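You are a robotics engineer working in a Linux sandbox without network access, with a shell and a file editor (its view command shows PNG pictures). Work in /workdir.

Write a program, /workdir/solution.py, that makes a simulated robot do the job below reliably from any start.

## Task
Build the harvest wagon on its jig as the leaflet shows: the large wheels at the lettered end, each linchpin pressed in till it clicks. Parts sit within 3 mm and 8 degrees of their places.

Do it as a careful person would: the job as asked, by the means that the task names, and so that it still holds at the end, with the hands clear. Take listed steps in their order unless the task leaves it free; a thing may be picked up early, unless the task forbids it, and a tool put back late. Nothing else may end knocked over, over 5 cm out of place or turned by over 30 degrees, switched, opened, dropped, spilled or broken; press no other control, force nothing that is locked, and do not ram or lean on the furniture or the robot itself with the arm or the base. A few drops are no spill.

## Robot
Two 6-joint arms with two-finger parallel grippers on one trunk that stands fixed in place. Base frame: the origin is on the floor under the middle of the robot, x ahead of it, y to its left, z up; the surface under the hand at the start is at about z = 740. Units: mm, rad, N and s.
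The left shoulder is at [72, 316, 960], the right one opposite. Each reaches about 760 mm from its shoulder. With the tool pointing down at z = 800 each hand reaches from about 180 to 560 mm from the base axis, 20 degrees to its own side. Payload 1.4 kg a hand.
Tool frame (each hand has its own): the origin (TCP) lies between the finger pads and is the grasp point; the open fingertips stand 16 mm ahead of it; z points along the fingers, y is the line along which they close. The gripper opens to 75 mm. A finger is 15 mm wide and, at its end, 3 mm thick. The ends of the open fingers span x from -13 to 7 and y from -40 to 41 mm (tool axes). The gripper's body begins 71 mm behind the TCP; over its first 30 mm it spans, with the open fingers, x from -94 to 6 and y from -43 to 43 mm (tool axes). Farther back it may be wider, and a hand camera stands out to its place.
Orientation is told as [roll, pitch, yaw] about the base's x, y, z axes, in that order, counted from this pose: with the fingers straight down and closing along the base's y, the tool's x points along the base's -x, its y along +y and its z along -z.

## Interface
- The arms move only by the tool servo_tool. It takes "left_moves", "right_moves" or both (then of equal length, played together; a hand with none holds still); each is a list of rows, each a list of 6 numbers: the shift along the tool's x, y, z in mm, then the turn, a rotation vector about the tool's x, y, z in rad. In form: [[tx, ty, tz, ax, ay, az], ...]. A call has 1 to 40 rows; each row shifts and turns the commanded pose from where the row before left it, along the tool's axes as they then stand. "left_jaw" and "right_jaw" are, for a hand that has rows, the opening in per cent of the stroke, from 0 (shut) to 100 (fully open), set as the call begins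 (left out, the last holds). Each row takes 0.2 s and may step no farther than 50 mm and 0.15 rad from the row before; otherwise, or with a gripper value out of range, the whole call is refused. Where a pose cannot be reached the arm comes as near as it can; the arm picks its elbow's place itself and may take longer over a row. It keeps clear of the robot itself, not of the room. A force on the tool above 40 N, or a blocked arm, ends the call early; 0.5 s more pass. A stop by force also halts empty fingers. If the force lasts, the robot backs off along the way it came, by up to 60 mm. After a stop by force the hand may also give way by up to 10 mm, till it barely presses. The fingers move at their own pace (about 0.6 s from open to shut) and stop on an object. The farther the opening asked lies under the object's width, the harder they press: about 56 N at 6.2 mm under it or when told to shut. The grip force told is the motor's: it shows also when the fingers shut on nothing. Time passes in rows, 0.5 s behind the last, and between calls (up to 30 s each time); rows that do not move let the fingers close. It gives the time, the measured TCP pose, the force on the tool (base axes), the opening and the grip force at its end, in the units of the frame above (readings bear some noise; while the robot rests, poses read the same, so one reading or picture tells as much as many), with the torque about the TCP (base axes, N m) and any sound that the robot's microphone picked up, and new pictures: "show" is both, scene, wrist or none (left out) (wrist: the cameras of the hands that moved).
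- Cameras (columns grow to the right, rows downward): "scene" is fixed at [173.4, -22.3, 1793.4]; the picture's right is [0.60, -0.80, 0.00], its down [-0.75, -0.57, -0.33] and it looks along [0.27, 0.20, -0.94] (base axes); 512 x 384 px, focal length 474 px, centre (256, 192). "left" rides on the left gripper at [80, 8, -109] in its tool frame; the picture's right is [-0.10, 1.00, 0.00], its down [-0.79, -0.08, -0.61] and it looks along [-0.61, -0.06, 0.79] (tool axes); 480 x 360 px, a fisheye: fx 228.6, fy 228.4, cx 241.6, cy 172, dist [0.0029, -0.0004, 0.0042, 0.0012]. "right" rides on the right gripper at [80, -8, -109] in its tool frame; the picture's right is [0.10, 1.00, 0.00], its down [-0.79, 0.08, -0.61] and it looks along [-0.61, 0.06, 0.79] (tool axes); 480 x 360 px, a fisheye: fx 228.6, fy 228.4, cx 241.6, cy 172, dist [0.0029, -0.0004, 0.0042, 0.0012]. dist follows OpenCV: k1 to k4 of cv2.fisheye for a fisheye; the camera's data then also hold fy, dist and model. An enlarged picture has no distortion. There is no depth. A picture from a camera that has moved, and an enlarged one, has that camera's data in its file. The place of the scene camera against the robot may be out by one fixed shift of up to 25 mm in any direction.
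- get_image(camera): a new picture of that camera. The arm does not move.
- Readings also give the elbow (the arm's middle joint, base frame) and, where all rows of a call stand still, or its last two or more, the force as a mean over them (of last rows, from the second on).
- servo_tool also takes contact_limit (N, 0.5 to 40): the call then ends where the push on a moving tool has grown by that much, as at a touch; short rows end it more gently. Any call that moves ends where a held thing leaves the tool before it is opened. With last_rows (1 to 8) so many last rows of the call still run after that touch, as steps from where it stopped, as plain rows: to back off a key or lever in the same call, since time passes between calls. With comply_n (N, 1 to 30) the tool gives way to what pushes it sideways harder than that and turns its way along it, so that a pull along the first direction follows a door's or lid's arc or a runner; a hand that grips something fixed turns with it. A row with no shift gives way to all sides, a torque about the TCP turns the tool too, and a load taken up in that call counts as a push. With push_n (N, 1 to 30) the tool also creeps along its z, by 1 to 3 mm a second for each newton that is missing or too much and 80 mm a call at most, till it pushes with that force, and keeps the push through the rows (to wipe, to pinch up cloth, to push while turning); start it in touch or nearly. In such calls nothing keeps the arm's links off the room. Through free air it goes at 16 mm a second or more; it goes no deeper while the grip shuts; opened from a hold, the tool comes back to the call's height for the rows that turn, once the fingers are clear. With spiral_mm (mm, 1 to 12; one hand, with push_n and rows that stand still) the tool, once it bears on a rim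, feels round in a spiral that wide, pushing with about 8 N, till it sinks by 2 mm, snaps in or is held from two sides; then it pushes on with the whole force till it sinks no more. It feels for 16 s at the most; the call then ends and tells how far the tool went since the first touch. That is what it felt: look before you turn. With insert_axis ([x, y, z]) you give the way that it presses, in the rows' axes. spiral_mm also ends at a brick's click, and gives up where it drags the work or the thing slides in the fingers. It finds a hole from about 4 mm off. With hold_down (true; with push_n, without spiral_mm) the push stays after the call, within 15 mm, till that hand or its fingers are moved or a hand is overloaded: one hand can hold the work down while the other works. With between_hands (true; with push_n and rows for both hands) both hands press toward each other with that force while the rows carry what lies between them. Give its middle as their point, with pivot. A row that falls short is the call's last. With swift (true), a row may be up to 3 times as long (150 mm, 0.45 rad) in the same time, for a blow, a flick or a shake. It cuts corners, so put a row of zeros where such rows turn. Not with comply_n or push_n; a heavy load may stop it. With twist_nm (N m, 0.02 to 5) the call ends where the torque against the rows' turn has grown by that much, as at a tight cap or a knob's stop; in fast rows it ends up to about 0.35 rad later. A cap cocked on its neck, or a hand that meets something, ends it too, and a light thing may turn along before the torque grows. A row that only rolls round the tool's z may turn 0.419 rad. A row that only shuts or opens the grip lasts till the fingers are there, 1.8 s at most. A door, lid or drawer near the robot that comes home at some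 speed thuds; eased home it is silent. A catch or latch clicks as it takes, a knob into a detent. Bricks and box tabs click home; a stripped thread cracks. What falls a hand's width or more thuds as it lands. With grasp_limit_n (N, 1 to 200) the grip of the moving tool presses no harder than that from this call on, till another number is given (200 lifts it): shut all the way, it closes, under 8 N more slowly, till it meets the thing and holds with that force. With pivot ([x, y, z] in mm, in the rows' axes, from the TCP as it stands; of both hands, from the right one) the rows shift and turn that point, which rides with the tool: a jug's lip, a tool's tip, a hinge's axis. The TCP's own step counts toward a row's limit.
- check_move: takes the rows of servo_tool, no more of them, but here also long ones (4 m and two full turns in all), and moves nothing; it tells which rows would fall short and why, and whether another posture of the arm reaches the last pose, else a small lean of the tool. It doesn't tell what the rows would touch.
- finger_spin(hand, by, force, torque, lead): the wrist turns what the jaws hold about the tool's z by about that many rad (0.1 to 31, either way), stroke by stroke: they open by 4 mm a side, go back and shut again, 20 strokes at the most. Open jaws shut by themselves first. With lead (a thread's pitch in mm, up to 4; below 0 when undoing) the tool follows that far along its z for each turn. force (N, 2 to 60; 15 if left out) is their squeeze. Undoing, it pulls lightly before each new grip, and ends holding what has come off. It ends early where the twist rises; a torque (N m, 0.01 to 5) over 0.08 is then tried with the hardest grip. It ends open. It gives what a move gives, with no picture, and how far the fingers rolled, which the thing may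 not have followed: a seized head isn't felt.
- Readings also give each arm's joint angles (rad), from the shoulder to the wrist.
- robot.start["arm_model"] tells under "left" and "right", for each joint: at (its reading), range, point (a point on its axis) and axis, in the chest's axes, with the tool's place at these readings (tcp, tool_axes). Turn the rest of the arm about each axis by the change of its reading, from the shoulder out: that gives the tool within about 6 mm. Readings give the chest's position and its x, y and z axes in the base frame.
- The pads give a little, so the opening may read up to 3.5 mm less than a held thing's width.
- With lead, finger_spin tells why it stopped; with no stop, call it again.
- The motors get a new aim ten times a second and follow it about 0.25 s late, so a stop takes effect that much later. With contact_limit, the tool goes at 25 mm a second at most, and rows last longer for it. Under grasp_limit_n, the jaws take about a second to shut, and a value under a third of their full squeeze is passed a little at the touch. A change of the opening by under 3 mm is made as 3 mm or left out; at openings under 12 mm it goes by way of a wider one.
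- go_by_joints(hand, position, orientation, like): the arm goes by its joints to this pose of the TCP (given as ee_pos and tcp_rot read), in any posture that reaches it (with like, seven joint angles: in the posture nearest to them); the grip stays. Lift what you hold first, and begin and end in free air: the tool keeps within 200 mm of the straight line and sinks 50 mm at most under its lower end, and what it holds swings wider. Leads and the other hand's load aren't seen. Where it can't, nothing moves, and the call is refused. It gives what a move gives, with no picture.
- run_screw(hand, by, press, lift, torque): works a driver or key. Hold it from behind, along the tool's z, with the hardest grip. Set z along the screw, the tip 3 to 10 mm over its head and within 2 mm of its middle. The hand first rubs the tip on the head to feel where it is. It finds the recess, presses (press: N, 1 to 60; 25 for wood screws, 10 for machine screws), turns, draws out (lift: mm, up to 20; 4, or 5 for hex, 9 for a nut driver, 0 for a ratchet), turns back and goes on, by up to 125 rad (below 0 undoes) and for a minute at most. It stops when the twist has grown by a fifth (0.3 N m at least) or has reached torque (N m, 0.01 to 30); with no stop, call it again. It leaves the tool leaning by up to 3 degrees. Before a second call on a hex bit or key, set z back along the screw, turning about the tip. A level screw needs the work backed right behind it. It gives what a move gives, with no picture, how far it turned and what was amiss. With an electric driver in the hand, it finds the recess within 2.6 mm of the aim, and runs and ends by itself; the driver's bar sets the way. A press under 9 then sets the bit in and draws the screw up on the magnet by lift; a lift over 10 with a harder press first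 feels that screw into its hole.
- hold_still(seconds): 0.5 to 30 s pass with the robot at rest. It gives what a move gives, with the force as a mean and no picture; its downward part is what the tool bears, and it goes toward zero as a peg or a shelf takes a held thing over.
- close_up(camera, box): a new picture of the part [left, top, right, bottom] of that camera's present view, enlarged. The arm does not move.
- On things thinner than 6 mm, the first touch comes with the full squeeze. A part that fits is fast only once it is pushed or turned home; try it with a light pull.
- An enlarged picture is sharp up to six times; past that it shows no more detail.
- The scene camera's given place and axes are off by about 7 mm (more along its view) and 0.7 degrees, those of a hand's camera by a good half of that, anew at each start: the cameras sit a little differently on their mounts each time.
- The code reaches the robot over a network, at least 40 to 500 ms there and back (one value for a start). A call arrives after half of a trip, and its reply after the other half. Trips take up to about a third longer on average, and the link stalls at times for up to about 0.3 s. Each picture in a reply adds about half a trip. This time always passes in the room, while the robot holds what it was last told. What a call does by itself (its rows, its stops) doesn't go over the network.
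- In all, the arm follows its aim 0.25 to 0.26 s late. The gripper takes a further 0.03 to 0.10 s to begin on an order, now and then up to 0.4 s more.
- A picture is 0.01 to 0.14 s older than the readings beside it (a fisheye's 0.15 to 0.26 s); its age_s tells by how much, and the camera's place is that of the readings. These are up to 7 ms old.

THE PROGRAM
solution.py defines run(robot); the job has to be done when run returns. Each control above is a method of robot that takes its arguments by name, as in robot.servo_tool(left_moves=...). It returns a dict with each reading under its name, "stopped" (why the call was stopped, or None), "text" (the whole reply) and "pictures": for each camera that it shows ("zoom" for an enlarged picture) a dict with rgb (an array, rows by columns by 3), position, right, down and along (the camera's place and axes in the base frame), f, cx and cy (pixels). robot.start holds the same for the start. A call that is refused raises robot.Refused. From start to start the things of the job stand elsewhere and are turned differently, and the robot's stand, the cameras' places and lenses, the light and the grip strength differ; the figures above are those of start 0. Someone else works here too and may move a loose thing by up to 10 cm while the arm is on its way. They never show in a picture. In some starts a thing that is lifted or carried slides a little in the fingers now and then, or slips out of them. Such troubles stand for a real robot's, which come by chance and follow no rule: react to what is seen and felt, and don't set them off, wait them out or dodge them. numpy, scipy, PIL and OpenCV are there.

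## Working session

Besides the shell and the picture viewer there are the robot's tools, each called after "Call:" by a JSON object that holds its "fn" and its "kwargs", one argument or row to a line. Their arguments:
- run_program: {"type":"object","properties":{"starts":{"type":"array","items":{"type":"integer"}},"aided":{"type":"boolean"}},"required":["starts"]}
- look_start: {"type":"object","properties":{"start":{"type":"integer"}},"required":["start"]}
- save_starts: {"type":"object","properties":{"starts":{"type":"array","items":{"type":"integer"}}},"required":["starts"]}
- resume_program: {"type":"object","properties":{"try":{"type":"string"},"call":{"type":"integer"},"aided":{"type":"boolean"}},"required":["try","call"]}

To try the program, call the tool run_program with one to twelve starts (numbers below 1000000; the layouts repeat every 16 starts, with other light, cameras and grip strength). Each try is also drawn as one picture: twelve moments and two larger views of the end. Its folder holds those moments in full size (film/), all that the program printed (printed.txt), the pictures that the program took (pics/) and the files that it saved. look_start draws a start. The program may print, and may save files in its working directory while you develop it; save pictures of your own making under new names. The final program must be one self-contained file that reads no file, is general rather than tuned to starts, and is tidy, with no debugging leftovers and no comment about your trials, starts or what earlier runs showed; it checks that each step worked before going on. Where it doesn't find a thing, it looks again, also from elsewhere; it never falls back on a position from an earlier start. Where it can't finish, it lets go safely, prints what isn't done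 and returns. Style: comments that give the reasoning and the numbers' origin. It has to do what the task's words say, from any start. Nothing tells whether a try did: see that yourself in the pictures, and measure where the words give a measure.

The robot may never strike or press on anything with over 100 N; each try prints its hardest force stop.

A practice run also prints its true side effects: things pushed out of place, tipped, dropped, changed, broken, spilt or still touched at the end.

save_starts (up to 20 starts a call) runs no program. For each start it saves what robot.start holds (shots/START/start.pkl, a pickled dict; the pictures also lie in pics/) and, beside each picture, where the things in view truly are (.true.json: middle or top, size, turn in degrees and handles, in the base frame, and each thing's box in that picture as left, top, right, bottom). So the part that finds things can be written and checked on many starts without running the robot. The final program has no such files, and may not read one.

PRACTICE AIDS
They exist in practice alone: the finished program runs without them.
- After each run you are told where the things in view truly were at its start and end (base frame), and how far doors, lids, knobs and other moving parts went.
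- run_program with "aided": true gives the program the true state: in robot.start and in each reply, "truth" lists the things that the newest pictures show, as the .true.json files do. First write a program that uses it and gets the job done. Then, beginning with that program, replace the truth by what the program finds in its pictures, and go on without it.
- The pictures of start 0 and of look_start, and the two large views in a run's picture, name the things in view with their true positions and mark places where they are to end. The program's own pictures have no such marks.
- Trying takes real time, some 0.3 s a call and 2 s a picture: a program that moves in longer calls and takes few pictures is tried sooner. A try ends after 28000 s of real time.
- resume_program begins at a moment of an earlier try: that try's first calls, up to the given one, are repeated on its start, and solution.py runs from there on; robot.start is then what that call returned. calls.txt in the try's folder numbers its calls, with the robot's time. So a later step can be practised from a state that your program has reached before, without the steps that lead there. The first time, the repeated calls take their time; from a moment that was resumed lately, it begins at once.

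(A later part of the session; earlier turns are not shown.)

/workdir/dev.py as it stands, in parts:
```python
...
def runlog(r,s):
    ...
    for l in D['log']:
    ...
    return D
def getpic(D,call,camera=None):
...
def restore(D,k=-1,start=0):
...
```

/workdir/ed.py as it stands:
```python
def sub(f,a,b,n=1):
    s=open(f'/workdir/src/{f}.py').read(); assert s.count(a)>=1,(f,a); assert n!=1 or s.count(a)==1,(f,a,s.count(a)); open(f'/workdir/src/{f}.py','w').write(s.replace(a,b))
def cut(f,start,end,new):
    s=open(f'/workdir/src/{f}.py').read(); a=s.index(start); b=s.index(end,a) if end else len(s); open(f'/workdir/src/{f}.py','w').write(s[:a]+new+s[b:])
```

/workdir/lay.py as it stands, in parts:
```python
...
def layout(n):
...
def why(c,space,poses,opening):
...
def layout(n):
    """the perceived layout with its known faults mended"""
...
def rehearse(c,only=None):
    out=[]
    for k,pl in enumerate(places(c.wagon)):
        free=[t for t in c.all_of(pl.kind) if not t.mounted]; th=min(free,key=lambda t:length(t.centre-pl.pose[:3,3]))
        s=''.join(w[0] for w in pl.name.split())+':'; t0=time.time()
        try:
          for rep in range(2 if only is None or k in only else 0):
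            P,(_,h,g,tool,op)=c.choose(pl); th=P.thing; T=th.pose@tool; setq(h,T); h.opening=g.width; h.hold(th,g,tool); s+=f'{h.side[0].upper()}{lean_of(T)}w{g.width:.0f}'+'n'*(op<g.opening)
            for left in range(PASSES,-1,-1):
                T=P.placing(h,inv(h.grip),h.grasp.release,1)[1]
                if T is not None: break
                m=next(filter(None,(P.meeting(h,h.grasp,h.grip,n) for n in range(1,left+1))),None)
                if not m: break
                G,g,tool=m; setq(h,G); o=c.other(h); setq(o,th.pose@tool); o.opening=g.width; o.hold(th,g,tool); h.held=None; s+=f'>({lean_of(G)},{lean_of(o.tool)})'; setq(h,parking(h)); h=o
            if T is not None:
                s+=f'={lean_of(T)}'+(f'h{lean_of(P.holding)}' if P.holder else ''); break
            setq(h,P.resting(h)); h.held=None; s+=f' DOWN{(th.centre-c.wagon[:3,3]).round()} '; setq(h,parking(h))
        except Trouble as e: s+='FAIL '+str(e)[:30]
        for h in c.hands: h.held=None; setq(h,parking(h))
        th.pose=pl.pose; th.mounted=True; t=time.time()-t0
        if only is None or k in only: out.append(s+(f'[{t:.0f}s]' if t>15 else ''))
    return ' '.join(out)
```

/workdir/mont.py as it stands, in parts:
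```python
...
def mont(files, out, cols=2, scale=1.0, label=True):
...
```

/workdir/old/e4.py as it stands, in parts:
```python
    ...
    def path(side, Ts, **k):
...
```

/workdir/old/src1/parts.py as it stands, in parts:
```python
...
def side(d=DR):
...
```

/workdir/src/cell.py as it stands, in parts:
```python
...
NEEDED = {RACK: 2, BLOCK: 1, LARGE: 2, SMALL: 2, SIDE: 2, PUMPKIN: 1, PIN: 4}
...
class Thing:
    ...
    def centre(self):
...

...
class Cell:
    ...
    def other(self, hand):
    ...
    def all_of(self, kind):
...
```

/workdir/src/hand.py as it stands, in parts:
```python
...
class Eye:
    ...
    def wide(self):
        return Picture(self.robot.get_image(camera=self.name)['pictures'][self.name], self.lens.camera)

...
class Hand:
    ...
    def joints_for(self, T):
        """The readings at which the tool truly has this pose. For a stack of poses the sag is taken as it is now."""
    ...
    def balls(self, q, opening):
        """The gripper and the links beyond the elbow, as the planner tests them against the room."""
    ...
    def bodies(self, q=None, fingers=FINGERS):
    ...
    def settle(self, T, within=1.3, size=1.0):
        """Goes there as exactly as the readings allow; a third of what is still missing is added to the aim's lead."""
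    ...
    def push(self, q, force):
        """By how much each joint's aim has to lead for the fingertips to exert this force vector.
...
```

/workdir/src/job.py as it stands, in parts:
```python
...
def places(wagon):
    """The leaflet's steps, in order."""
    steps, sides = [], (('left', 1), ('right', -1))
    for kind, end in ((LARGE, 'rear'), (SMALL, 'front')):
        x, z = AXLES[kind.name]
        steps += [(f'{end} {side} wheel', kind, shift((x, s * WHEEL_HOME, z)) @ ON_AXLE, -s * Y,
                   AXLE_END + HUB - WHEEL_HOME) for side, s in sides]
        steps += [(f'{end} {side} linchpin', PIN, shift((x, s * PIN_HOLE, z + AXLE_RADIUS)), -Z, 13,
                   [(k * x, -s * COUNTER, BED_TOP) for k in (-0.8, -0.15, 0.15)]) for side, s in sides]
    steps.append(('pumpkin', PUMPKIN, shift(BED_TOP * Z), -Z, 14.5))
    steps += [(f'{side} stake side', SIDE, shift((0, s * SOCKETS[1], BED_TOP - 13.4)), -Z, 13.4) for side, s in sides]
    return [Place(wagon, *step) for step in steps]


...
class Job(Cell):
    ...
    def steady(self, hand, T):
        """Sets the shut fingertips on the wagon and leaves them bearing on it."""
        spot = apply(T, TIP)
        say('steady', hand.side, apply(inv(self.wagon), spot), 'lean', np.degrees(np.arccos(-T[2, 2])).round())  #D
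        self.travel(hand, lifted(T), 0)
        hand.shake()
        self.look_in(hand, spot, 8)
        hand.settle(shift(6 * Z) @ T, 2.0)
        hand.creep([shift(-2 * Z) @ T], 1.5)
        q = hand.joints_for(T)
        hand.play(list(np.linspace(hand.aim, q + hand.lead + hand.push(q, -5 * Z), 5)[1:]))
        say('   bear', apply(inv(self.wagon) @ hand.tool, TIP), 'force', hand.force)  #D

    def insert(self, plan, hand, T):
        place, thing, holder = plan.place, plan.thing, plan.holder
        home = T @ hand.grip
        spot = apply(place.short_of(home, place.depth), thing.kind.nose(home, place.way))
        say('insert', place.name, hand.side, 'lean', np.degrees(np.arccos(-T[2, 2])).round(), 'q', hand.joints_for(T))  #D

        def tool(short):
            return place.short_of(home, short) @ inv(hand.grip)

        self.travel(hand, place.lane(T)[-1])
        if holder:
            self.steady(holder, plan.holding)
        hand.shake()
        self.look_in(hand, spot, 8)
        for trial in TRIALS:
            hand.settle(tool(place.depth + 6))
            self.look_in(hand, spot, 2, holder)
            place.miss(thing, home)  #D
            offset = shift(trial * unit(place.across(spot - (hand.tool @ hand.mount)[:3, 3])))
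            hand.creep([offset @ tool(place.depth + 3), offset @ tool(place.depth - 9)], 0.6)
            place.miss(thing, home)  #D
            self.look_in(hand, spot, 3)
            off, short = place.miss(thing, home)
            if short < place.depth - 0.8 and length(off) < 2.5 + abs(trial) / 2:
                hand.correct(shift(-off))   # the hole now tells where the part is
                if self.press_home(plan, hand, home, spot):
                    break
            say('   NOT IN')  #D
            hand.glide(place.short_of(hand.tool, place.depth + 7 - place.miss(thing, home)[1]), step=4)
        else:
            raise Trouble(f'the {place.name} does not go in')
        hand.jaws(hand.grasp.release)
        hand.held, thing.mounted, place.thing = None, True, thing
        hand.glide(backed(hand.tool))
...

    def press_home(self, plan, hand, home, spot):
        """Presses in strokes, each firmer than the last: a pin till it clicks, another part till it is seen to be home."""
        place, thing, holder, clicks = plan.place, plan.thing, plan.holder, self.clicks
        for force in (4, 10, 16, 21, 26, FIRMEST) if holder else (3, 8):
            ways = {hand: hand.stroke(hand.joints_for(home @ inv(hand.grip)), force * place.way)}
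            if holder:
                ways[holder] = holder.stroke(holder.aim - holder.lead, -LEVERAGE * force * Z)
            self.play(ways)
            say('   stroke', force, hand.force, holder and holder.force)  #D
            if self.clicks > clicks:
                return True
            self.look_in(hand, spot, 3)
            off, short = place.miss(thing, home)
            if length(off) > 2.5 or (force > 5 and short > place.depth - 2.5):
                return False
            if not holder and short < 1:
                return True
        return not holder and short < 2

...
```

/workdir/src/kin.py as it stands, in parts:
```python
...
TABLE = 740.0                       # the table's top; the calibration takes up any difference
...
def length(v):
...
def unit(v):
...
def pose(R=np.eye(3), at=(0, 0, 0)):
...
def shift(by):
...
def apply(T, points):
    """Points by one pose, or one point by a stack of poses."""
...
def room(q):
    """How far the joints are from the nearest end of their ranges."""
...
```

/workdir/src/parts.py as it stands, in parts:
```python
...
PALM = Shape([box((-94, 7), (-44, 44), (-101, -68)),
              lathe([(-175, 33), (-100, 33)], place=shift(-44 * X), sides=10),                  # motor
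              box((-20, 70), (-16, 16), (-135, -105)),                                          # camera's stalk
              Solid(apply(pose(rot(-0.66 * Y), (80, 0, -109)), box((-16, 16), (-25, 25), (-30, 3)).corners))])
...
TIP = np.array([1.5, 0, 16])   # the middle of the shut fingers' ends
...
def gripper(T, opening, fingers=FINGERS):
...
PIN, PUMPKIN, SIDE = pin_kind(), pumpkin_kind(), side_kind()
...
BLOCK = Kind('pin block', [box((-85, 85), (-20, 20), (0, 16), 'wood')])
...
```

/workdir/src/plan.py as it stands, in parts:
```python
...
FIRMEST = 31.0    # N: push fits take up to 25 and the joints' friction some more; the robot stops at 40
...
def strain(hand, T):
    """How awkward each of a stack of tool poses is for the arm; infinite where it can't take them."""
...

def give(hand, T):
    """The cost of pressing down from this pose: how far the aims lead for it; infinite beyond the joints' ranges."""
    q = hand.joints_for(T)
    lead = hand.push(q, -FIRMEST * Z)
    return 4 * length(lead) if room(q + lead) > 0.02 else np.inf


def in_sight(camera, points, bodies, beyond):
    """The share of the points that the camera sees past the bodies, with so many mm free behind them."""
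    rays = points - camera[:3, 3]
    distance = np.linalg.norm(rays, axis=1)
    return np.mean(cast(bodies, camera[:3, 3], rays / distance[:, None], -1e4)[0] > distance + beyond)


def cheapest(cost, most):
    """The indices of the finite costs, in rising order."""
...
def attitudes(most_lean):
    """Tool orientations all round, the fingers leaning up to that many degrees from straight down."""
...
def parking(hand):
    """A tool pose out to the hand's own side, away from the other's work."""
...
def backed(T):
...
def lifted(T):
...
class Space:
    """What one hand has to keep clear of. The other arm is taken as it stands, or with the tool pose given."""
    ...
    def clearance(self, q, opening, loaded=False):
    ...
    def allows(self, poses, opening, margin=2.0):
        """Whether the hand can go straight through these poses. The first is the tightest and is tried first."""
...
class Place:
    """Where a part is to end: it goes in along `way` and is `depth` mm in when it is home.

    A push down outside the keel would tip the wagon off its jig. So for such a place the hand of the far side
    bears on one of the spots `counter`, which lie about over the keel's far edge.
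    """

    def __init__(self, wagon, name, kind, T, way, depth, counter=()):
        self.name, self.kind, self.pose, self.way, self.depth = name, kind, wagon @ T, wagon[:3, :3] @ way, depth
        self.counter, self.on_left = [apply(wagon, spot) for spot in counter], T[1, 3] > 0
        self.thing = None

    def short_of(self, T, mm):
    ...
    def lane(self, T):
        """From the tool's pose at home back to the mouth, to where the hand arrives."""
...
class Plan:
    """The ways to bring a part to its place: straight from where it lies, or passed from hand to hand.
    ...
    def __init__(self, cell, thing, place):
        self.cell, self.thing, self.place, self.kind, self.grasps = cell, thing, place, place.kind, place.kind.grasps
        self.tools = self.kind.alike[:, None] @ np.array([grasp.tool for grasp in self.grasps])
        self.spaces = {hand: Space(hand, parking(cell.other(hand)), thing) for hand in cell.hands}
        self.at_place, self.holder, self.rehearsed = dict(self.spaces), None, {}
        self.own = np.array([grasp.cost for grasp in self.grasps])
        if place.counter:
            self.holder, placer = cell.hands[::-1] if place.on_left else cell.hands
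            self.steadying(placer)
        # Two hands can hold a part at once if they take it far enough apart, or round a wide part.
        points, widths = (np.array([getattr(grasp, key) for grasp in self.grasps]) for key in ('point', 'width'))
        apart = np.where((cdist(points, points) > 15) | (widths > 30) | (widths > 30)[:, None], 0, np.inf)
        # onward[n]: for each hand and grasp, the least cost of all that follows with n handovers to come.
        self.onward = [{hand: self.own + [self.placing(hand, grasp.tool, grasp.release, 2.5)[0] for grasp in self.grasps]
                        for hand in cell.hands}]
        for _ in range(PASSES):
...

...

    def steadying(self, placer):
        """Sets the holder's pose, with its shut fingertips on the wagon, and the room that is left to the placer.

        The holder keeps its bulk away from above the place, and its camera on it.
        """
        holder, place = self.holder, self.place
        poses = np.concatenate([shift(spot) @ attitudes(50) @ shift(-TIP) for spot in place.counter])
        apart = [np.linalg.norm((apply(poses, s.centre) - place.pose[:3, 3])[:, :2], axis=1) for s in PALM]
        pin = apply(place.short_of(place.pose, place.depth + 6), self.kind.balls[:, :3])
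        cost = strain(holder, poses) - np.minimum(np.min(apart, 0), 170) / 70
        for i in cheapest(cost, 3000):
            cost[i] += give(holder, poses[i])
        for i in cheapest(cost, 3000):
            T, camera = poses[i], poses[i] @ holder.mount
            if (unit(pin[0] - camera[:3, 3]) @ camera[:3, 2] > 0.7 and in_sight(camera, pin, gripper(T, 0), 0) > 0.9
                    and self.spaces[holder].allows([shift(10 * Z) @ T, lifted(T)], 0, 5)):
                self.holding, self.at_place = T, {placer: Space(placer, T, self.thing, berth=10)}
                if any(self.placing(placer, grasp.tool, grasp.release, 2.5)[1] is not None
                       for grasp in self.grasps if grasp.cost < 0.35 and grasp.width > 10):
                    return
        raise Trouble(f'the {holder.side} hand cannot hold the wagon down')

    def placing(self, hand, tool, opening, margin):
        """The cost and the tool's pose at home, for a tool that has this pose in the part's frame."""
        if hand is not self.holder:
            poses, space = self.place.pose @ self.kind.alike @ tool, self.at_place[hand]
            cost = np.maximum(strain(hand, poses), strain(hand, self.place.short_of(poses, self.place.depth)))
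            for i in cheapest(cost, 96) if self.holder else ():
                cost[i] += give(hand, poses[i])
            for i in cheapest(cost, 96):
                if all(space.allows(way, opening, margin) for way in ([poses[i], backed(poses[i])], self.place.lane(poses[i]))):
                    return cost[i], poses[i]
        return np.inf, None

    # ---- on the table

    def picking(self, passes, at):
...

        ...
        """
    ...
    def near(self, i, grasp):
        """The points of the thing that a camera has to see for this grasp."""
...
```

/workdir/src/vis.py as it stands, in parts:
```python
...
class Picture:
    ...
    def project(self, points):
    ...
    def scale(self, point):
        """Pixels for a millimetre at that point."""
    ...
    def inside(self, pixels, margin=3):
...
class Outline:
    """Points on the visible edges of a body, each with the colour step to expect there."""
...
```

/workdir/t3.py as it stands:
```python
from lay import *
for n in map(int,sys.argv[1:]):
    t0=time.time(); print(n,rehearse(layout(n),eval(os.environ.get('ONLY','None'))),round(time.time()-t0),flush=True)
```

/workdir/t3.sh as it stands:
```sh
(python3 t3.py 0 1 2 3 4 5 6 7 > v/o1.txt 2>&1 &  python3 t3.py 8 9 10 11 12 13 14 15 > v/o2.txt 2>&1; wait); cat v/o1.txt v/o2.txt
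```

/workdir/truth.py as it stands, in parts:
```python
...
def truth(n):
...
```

View /workdir/v/a.png

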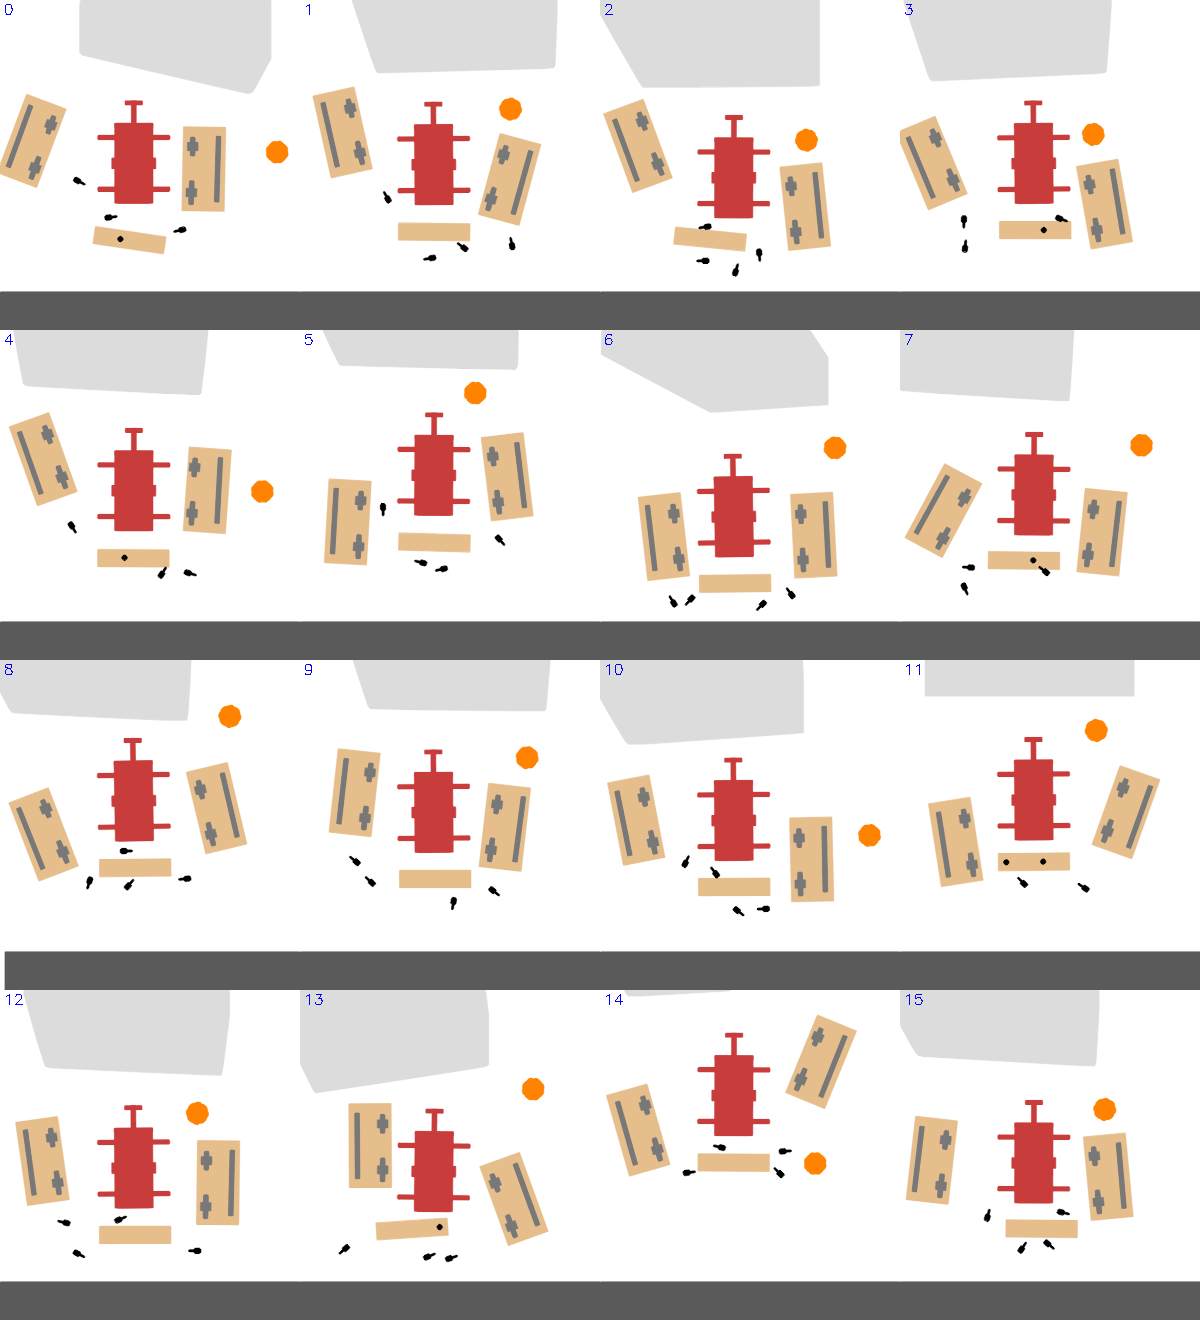

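```bash
cd /workdir; export OMP_NUM_THREADS=1; cat > /tmp/e2.py <<'EOF'
import sys; sys.path.insert(0,'/workdir')
from ed import *
cut('plan','        self.at_place, self.holder, self.rehearsed','        # Two hands can hold','''        self.own, self.rehearsed = np.array([grasp.cost for grasp in self.grasps]), {}
        # For each hand that may do the placing: the other's pose meanwhile, what that costs, and the room that it leaves.
        self.at_place = {hand: self.steadying(hand) if place.counter else (None, 0, self.spaces[hand]) for hand in cell.hands}
''')
cut('plan','    def steadying(','    # ---- on the table','''    def steadying(self, placer):
        """Finds a pose for the other hand with its shut fingertips on the wagon, its camera on the place and its bulk
        away from it."""
        holder, place = self.cell.other(placer), self.place
        heads = place.pose @ self.tools[::2, [i for i, grasp in enumerate(self.grasps) if grasp.width > 10]].reshape(-1, 4, 4)
        heads = (heads[i] for i in cheapest(strain(placer, heads), 1000) if np.isfinite(give(placer, heads[i]))
                 and self.spaces[placer].allows(place.lane(heads[i]), 15, 2.5))
        heads = list(itertools.islice(heads, 120))[::10]
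        poses = np.concatenate([shift(spot) @ attitudes(75) @ shift(-TIP) for spot in place.counter])
        apart = [np.linalg.norm((apply(poses, s.centre) - place.pose[:3, 3])[:, :2], axis=1) for s in PALM]
        pin = apply(place.short_of(place.pose, place.depth + 6), self.kind.balls[:, :3])
        cost = strain(holder, poses) + np.maximum(170 - np.min(apart, 0), 0) / 70
        for i in cheapest(cost, None):
            cost[i] += give(holder, poses[i])
        for i in cheapest(cost, 600 if heads else 0):
            T, camera = poses[i], poses[i] @ holder.mount
            if (unit(pin[0] - camera[:3, 3]) @ camera[:3, 2] > 0.7 and in_sight(camera, pin, gripper(T, 0), 0) > 0.9
                    and self.spaces[holder].allows([shift(12 * Z) @ T, lifted(T)], 0, 5)):
                space = Space(placer, T, self.thing, berth=10)
                if sum(space.allows([P, backed(P)], 15, 2.5) for P in heads) > len(heads) / 4:
                    return T, cost[i], space

    def placing(self, hand, tool, opening, margin):
        """The cost and the tool's pose at home, for a tool that has this pose in the part's frame."""
        if self.at_place[hand]:
            poses, (holding, extra, space) = self.place.pose @ self.kind.alike @ tool, self.at_place[hand]
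            cost = extra + np.maximum(strain(hand, poses), strain(hand, self.place.short_of(poses, self.place.depth)))
            for i in cheapest(cost, None) if holding is not None else ():
                cost[i] += give(hand, poses[i])
            for i in cheapest(cost, None):
                if all(space.allows(way, opening, margin) for way in ([poses[i], backed(poses[i])], self.place.lane(poses[i]))):
                    return cost[i], poses[i]
        return np.inf, None

''')
sub('plan','''So for such a place the hand of the far side
    bears on one of the spots''','''So for such a place the other hand
    bears on one of the spots''')
sub('plan',"self.counter, self.on_left = [apply(wagon, spot) for spot in counter], T[1, 3] > 0\n        self.thing = None","self.counter, self.thing = [apply(wagon, spot) for spot in counter], None")
sub('job',"(-0.8, -0.15, 0.15)","(-1, -0.75, -0.15, 0.15)")
sub('job',"hand.settle(shift(6 * Z) @ T, 2.0)","hand.settle(shift(9 * Z) @ T, 2.0)")
sub('job','''        place, thing, holder = plan.place, plan.thing, plan.holder
''','''        place, thing, holder = plan.place, plan.thing, self.other(hand) if plan.place.counter else None
''')
sub('job','self.steady(holder, plan.holding)','self.steady(holder, plan.at_place[hand][0])')
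sub('job','self.press_home(plan, hand, home, spot)','self.press_home(place, hand, holder, home, spot)')
sub('job','def press_home(self, plan, hand, home, spot)','def press_home(self, place, hand, holder, home, spot)')
sub('job','place, thing, holder, clicks = plan.place, plan.thing, plan.holder, self.clicks','thing, clicks = hand.held, self.clicks')
sub('job','(4, 10, 16, 21, 26, FIRMEST)','(4, 18, 24, FIRMEST, FIRMEST)')
sub('job','if length(off) > 2.5 or (force > 5 and short > place.depth - 2.5):','if length(off) > 2.5 or short > place.depth - 3.5:')
EOF
python3 /tmp/e2.py; sed -i "s/(f'h{lean_of(P.holding)}' if P.holder else '')/(f'{h.side[0]}h{lean_of(P.at_place[h][0])}' if pl.counter else h.side[0])/" lay.py;  ONLY='[2,3,6,7]' timeout 580 bash t3.sh
```

```text
Traceback (most recent call last):
  File "/workdir/t3.py", line 3, in <module>
    t0=time.time(); print(n,rehearse(layout(n),eval(os.environ.get('ONLY','None'))),round(time.time()-t0),flush=True)
                            ~~~~~~~~^^^^^^^^^^^^^^^^^^^^^^^^^^^^^^^^^^^^^^^^^^^^^^^
  File "/workdir/lay.py", line 50, in rehearse
    P,(_,h,g,tool,op)=c.choose(pl); th=P.thing; T=th.pose@tool; setq(h,T); h.opening=g.width; h.hold(th,g,tool); s+=f'{h.side[0].upper()}{lean_of(T)}w{g.width:.0f}'+'n'*(op<g.opening)
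                      ~~~~~~~~^^^^
  File "/workdir/src/job.py", line 299, in choose
    plans = [Plan(self, thing, place) for thing in self.all_of(place.kind) if not thing.mounted]
             ~~~~^^^^^^^^^^^^^^^^^^^^
  File "/workdir/src/plan.py", line 184, in __init__
    self.at_place = {hand: self.steadying(hand) if place.counter else (None, 0, self.spaces[hand]) for hand in cell.hands}
                           ~~~~~~~~~~~~~~^^^^^^
  File "/workdir/src/plan.py", line 203, in steadying
    heads = list(itertools.islice(heads, 120))[::10]
            ~~~~^^^^^^^^^^^^^^^^^^^^^^^^^^^^^^
  File "/workdir/src/plan.py", line 201, in <genexpr>
    heads = (heads[i] for i in cheapest(strain(placer, heads), 1000) if np.isfinite(give(placer, heads[i]))
                                                                                                 ~~~~~^^^
TypeError: 'generator' object is not subscriptable
Traceback (most recent call last):
  File "/workdir/t3.py", line 3, in <module>
    t0=time.time(); print(n,rehearse(layout(n),eval(os.environ.get('ONLY','None'))),round(time.time()-t0),flush=True)
                            ~~~~~~~~^^^^^^^^^^^^^^^^^^^^^^^^^^^^^^^^^^^^^^^^^^^^^^^
  File "/workdir/lay.py", line 50, in rehearse
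    P,(_,h,g,tool,op)=c.choose(pl); th=P.thing; T=th.pose@tool; setq(h,T); h.opening=g.width; h.hold(th,g,tool); s+=f'{h.side[0].upper()}{lean_of(T)}w{g.width:.0f}'+'n'*(op<g.opening)
                      ~~~~~~~~^^^^
  File "/workdir/src/job.py", line 299, in choose
    plans = [Plan(self, thing, place) for thing in self.all_of(place.kind) if not thing.mounted]
             ~~~~^^^^^^^^^^^^^^^^^^^^
  File "/workdir/src/plan.py", line 184, in __init__
    self.at_place = {hand: self.steadying(hand) if place.counter else (None, 0, self.spaces[hand]) for hand in cell.hands}
                           ~~~~~~~~~~~~~~^^^^^^
  File "/workdir/src/plan.py", line 203, in steadying
    heads = list(itertools.islice(heads, 120))[::10]
            ~~~~^^^^^^^^^^^^^^^^^^^^^^^^^^^^^^
  File "/workdir/src/plan.py", line 201, in <genexpr>
    heads = (heads[i] for i in cheapest(strain(placer, heads), 1000) if np.isfinite(give(placer, heads[i]))
                                                                                                 ~~~~~^^^
TypeError: 'generator' object is not subscriptable
```

```bash
cd /workdir; export OMP_NUM_THREADS=1; cat > /tmp/e2.py <<'EOF'
import sys; sys.path.insert(0,'/workdir')
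from ed import *
cut('plan','def give(hand','def in_sight','''def strain_pressing(hand, poses):
    """The same for pressing down from these poses: the aims have to lead far, and yet stay within their ranges."""
    cost = strain(hand, poses)
    for i in cheapest(cost, None):
        q = hand.joints_for(poses[i])
        lead = hand.push(q, -FIRMEST * Z)
        cost[i] += 4 * length(lead) if room(q + lead) > 0.02 else np.inf
    return cost


''')
cut('plan','        heads = place.pose @ self.tools[::2','        for i in cheapest(cost, 600 if','''        tools = place.pose @ self.tools[::3, [grasp.width > 10 for grasp in self.grasps]]
        free = (tools[i] for i in cheapest(strain_pressing(placer, tools), None)
                if self.spaces[placer].allows(place.lane(tools[i]), 15, 2.5))
        heads = list(itertools.islice(free, 100))[::8]   # a sample of the placer's better poses
        poses = np.concatenate([shift(spot) @ attitudes(75) @ shift(-TIP) for spot in place.counter])
        apart = [np.linalg.norm((apply(poses, s.centre) - place.pose[:3, 3])[:, :2], axis=1) for s in PALM]
        pin = apply(place.short_of(place.pose, place.depth + 6), self.kind.balls[:, :3])
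        cost = strain_pressing(holder, poses) + np.maximum(170 - np.min(apart, 0), 0) / 70
''')
cut('plan','            cost = extra + np.maximum','            for i in cheapest(cost, None):\n                if all','''            cost = extra + np.maximum((strain if holding is None else strain_pressing)(hand, poses),
                                      strain(hand, self.place.short_of(poses, self.place.depth)))
''')
EOF
python3 /tmp/e2.py;  ONLY='[2,3,6,7]' timeout 580 bash t3.sh
```

```text
0 rll:L0w11=0lh34 rrl:L0w3>(62,43)=15rh15 fll:L17w11>(34,47)>(34,57)=0lh21 frl:L15w3>(30,68)=45rh0 41
1 rll:L30w11=60lh47 rrl:L8w3>(47,28)=30rh15 fll:R30w3>(30,40)=15lh34 frl:R15w11>(30,60)>(75,47)=45rh15 32
2 rll:L30w11=60lh30 rrl:L0w28 DOWN[-195. -179.    6.] R19w11n>(47,57)>(75,68)=45rh15[39s] fll:L8w28 DOWN[-195. -179.    6.] L17w11>(47,53)>(67,64)=45lh15[26s] frl:FAIL no linchpin can be reached 83
3 rll:L0w11=0lh34 rrl:L0w3>(47,58)=15rh15 fll:L0w3 DOWN[  31. -105.    6.] R23w3n>(47,44)=15lh21[22s] frl:FAIL no linchpin can be reached 50
4 rll:L15w11=15lh45 rrl:L17w3>(47,67)=60rh15[16s] fll:L0w11>(47,20)>(45,66)=0lh34 frl:L8w11>(45,39)>(67,65)=45lh62 47
5 rll:R31w3n>(62,28)=30lh42[17s] rrl:L0w3>(34,50)=30rh21 fll:L30w11=60lh21 frl:L15w3 DOWN[-146. -179.    6.] R9w3>(47,29)=30lh62 44
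6 rll:R21w3n>(42,74)=15lh15[24s] rrl:L30w3n>(47,44)=0rh15[18s] fll:R23w3>(54,42)=0lh0 frl:FAIL no linchpin can be reached 61
7 rll:L0w11=0lh47 rrl:L17w3>(62,37)=30rh15[15s] fll:L15w11>(34,32)>(45,52)=0lh21 frl:FAIL no linchpin can be reached 42
8 rll:L45w11=45lh47 rrl:L17w3>(62,51)=60rh21[18s] fll:R31w3n>(30,38)=15lh42 frl:L0w11>(30,40)>(54,53)=30lh75 37
9 rll:L30w11=60lh30 rrl:L15w3>(54,30)=0rh15[21s] fll:R21w3n>(34,45)=0lh15 frl:L17w3>(34,34)=30rh15 43
10 rll:L45w11=45lh34 rrl:L21w3n>(47,29)=0rh15[33s] fll:R15w3>(47,29)=0lh15 frl:L15w3n>(34,37)=30rh15 57
11 rll:L0w11=0lh47 rrl:R30w11=30rh15 fll:L30w11=60lh21 frl:L0w3>(62,34)=45rh15 28
12 rll:L30w11=60lh15[22s] rrl:R45w11=45rh15[16s] fll:L45w11=45lh15 frl:L21w3n>(47,29)=15rh15 56
13 rll:L0w11=0lh15 rrl:L17w3>(47,43)=15rh15[28s] fll:R17w3>(42,40)=30lh15 frl:L30w3n>(47,39)=15rh15 58
14 rll:L45w11=45lh54 rrl:L17w3>(45,70)=60rh21[34s] fll:L45w11=45lh34 frl:L17w3 DOWN[-196. -154.    5.] L15w11 DOWN[ -96. -204.    6.]  54
15 rll:R30w3n>(54,36)=0lh30[15s] rrl:L15w3>(34,35)=15rh15 fll:L21w3n DOWN[-170. -155.    6.] L45w11=30lh15[21s] frl:L30w28n DOWN[-195. -179.    6.] R21w3n>(47,44)=15lh47[16s] 67
```

```bash
cd /workdir; export OMP_NUM_THREADS=1; cat > t22.py <<'EOF'
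from lay import *
from collections import Counter
K={k.name.split()[0]:k for k in NEEDED}[os.environ.get('KIND','linchpin')]
for n in map(int,sys.argv[1:]):
    c=layout(n); PL=places(c.wagon)
    for pl in PL:
        if pl.kind is K and K is not PIN: break
        if pl.kind is PIN or pl.kind in (PUMPKIN,SIDE): continue
        th=min((t for t in c.all_of(pl.kind) if not t.mounted),key=lambda t:length(t.centre-pl.pose[:3,3])); th.pose=pl.pose; th.mounted=True
    tools=K.alike[:, None] @ np.array([g.tool for g in K.grasps]); widths=np.array([g.width for g in K.grasps])
    for th in c.all_of(K):
        P=Plan.__new__(Plan); P.kind=K; poses=th.pose@tools; C=Counter()
        digs = apply(poses, TIP)[..., 2] - np.abs(poses[..., 2, 1]) * (widths / 2 + 4) < TABLE
        for h in c.hands:
            sp=Space(h,parking(c.other(h)),th); cost=strain(h,poses)+np.where(digs,np.inf,0)
            for i,g in cheapest(cost,None):
                T,G=poses[i,g],K.grasps[g]
                if sp.clearance(h.joints_for(T),G.width+4)>1.5 and all(sp.allows([T,Q],G.width+4,1.5) for Q in (backed(T),lifted(T))):
                    w='OK' if in_sight(T@shift(-15*Z)@h.mount,apply(th.pose,P.near(i,G)),sp.bodies,-1)>.5 else 'unseen'
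                else: w=why(c,sp,[T,backed(T)],G.width+4) or why(c,sp,[T,lifted(T)],G.width+4)
                C[f'{h.side[0]}{G.width:.0f}:{w}']+=1
        ok=sum(v for k,v in C.items() if 'OK' in k)
        print(n,th.centre.round(),'axis',th.pose[:3,2].round(1),'OK',{k:v for k,v in C.items() if 'OK' in k}, dict(C.most_common(12)) if ok<4 else '')
EOF
(python3 t22.py 2 3 > v/o1.txt 2>&1 &  python3 t22.py 6 7 > v/o2.txt 2>&1; wait); cat v/o1.txt v/o2.txt
```

```text
2 [235. 249. 746.] axis [ 0. -1.  0.] OK {'l11:OK': 44, 'l3:OK': 29, 'r11:OK': 4, 'r3:OK': 1} 
2 [316. 244. 746.] axis [ 0.1 -1.   0. ] OK {} {'l11:finger-pin block[0]@0': 100, 'l3:finger-pin block[0]@0': 71, 'r11:finger-pin block[0]@0': 22, 'l28:finger-pin block[0]@0': 12, 'r3:finger-pin block[0]@0': 7, 'r28:finger-pin block[0]@0': 4}
2 [214. 169. 746.] axis [-1.   0.3  0. ] OK {'l28:OK': 5} 
2 [249. 113. 746.] axis [1.  0.1 0. ] OK {'l28:OK': 11, 'r28:OK': 8} 
3 [271. 318. 746.] axis [-1.   0.1  0. ] OK {'l3:OK': 17, 'l11:OK': 9, 'l28:OK': 19} 
3 [309. 129. 757.] axis [-0. -0.  1.] OK {'l11:OK': 248, 'r11:OK': 117} 
3 [335.  87. 746.] axis [0.3 0.9 0. ] OK {} {'l11:finger-pin block[0]@0': 108, 'l3:finger-pin block[0]@0': 66, 'r3:finger-pin block[0]@0': 35, 'r11:finger-pin block[0]@0': 34, 'r28:finger-pin block[0]@0': 18, 'l28:finger-pin block[0]@0': 12}
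3 [329. 321. 746.] axis [ 1. -0. -0.] OK {'l11:OK': 22, 'l3:OK': 13, 'l28:OK': 19} 
6 [212.  81. 746.] axis [ 0.7 -0.7  0. ] OK {'l11:OK': 2, 'l28:OK': 2, 'l3:OK': 2, 'r11:OK': 4, 'r3:OK': 2} 
6 [210. 122. 746.] axis [-0.9 -0.5  0. ] OK {'l28:OK': 3, 'l11:OK': 1, 'l3:OK': 3, 'r28:OK': 2, 'r3:OK': 1, 'r11:OK': 1} 
6 [ 230. -160.  746.] axis [-0.8 -0.6  0. ] OK {'l11:OK': 2, 'r11:OK': 2, 'r28:OK': 2, 'r3:OK': 2} 
6 [199. -90. 746.] axis [ 0.7 -0.7  0. ] OK {} {'r3:finger-room[0]@0': 36, 'r11:finger-room[0]@0': 34, 'l3:finger-room[0]@0': 29, 'r11:finger-cabinet[0]@0': 27, 'l11:finger-room[0]@0': 26, 'r3:finger-cabinet[0]@0': 24, 'r11:palm-cabinet[0]@0': 18, 'r11:finger-pin block[0]@0': 17, 'l11:palm-cabinet[0]@0': 15, 'r11:palm-rack[0]@0': 14, 'l28:finger-cabinet[0]@0': 8, 'r3:palm-cabinet[0]@0': 8}
7 [239. 396. 746.] axis [0.9 0.4 0. ] OK {'l11:OK': 8, 'l28:OK': 12} 
7 [284. 207. 746.] axis [-0.6 -0.8 -0. ] OK {} {'l11:finger-pin block[0]@0': 102, 'l3:finger-pin block[0]@0': 63, 'r11:finger-pin block[0]@0': 27, 'r3:finger-pin block[0]@0': 14, 'l28:finger-pin block[0]@0': 11}
7 [291. 388. 746.] axis [-0.1 -1.   0. ] OK {'l28:OK': 6, 'l3:OK': 33, 'l11:OK': 46} 
7 [308. 233. 757.] axis [ 0. -0.  1.] OK {'l11:OK': 260, 'r11:OK': 26} 
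```

```bash
cd /workdir; export OMP_NUM_THREADS=1; cat > t23.py <<'EOF'
from lay import *
ims=[]
for r,s,at in ((23,18,(316,244,746)),(23,19,(335,87,746)),(23,23,(284,207,746)),(30,23,(284,207,746))):
    D=runlog(r,s); c=restore(D,'prep',s); best=[]
    for call,cam in D['cams'].items():
        if call==0: continue
        p=getpic(D,call,cam); uv=p.project(at)
        if p.inside(uv,20)[0] and (np.array(at)-cam[:3,3])@cam[:3,2]>0: best.append((p.scale(np.array(at,float)),call))
    for sc,call in sorted(best)[::-1][:3]:
        p=getpic(D,call,D['cams'][call]); u,v=p.project(at)[0]; k=5/sc
        im=cv2.warpAffine(p.colour.astype(np.uint8)[:,:,::-1],np.array([[k,0,150-k*u],[0,k,150-k*v]]),(300,300),flags=cv2.INTER_CUBIC)
        for t in c.all_of(PIN)+c.all_of(BLOCK):
            for x,y in Outline(p,t.body,c.bodies(t),6/k).pixels: cv2.circle(im,(int(150+k*(x-u)),int(150+k*(y-v))),1,(255,0,255),-1)
        cv2.putText(im,f'{s}:{call}',(3,14),0,.5,(0,255,255)); ims.append(im)
mont(ims,'v/a.png',3,1)
EOF
python3 t23.py; python3 -c "
from truth import truth
for n in (2,3,7):
    print([(t['name'],t.get('middle'),t.get('size'),t.get('turn')) for t in truth(n) if 'linch' in t['name']])
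" 2>&1 | cut -c1-700; cat truth.py
```

```text
[('linchpin', None, [11.0, 11.0, 28.0], None), ('linchpin', None, [11.0, 11.0, 28.0], None), ('linchpin', None, [11.0, 11.0, 28.0], None), ('linchpin', None, [11.0, 11.0, 28.0], None)]
[('linchpin', None, [11.0, 11.0, 28.0], None), ('linchpin', None, [11.0, 11.0, 28.0], None), ('linchpin', None, [11.0, 11.0, 28.0], None), ('linchpin', None, [11.0, 11.0, 28.0], None)]
[('linchpin', None, [11.0, 11.0, 28.0], None), ('linchpin', None, [11.0, 11.0, 28.0], None), ('linchpin', None, [11.0, 11.0, 28.0], None), ('linchpin', None, [11.0, 11.0, 28.0], None)]
import json,glob,numpy as np
def truth(n):
    out={}; 
    for f in sorted(glob.glob(f'/workdir/shots/{n}/pics/*.true.json')):
        d=json.load(open(f))
        for k,v in d.items():
            if isinstance(v,list):
                for x in v:
                    if isinstance(x,dict) and 'name' in x and ('centre' in x or 'top' in x):
                        out[(x['name'],tuple(x.get('centre',x.get('top'))))]=x
    return list(out.values())
```

View /workdir/v/a.png

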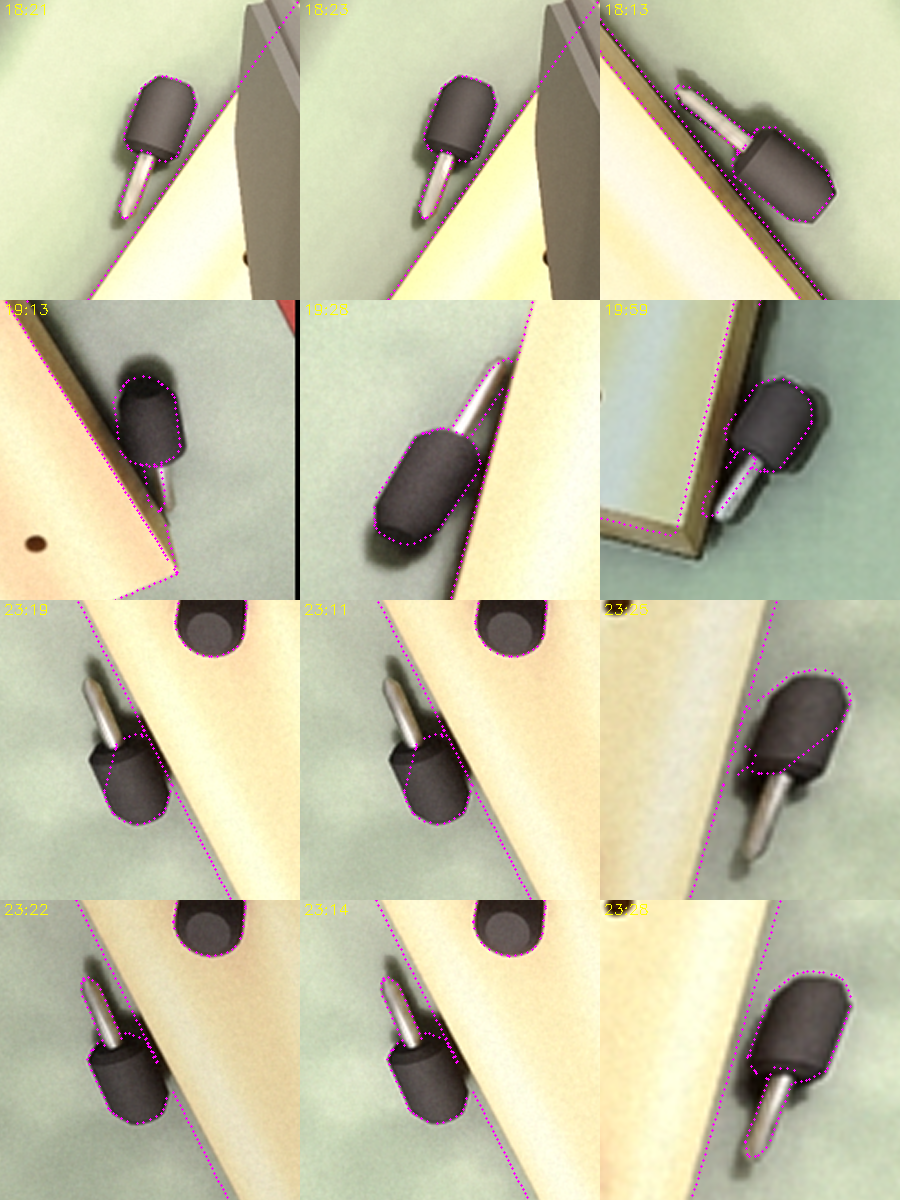

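```bash
cd /workdir; export OMP_NUM_THREADS=1; cat > t24.py <<'EOF'
from lay import *
D=runlog(24,22); c=restore(D,'prep',22); ims=[]; C=[]
for call,cam in D['cams'].items():
    if call==0 or D['log'][call-1][0]!='get_image': continue
    p=getpic(D,call,cam); P=np.array([(160,y,850) for y in range(-400,401,50)],float); n=p.inside(p.project(P),5).sum()
    C.append((n,call))
print(sorted(C)[::-1])
for n,call in sorted(C)[::-1][:4]:
    p=getpic(D,call,D['cams'][call]); im=cv2.resize((255*(p.colour/255)**.6).astype(np.uint8)[:,:,::-1],None,fx=1.3,fy=1.3)
    for (x,z),col in (((160,960),(0,0,255)),((160,890),(0,255,0)),((160,740),(255,0,0)),((120,890),(0,255,255))):
        for u,v in p.project(apply(c.base,[(x,y,z) for y in range(-600,601,25)])): cv2.circle(im,(int(u*1.3),int(v*1.3)),1,col,-1)
    cv2.putText(im,str(call),(3,14),0,.5,(0,255,255)); ims.append(im)
mont(ims,'v/a.png',2,1)
EOF
python3 t24.py
```

```text
[(np.int64(17), 6), (np.int64(17), 3), (np.int64(13), 48), (np.int64(12), 9), (np.int64(9), 58), (np.int64(9), 24), (np.int64(8), 53), (np.int64(8), 4), (np.int64(7), 42), (np.int64(6), 87), (np.int64(6), 80), (np.int64(6), 63), (np.int64(5), 93), (np.int64(5), 84), (np.int64(5), 37)]
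```

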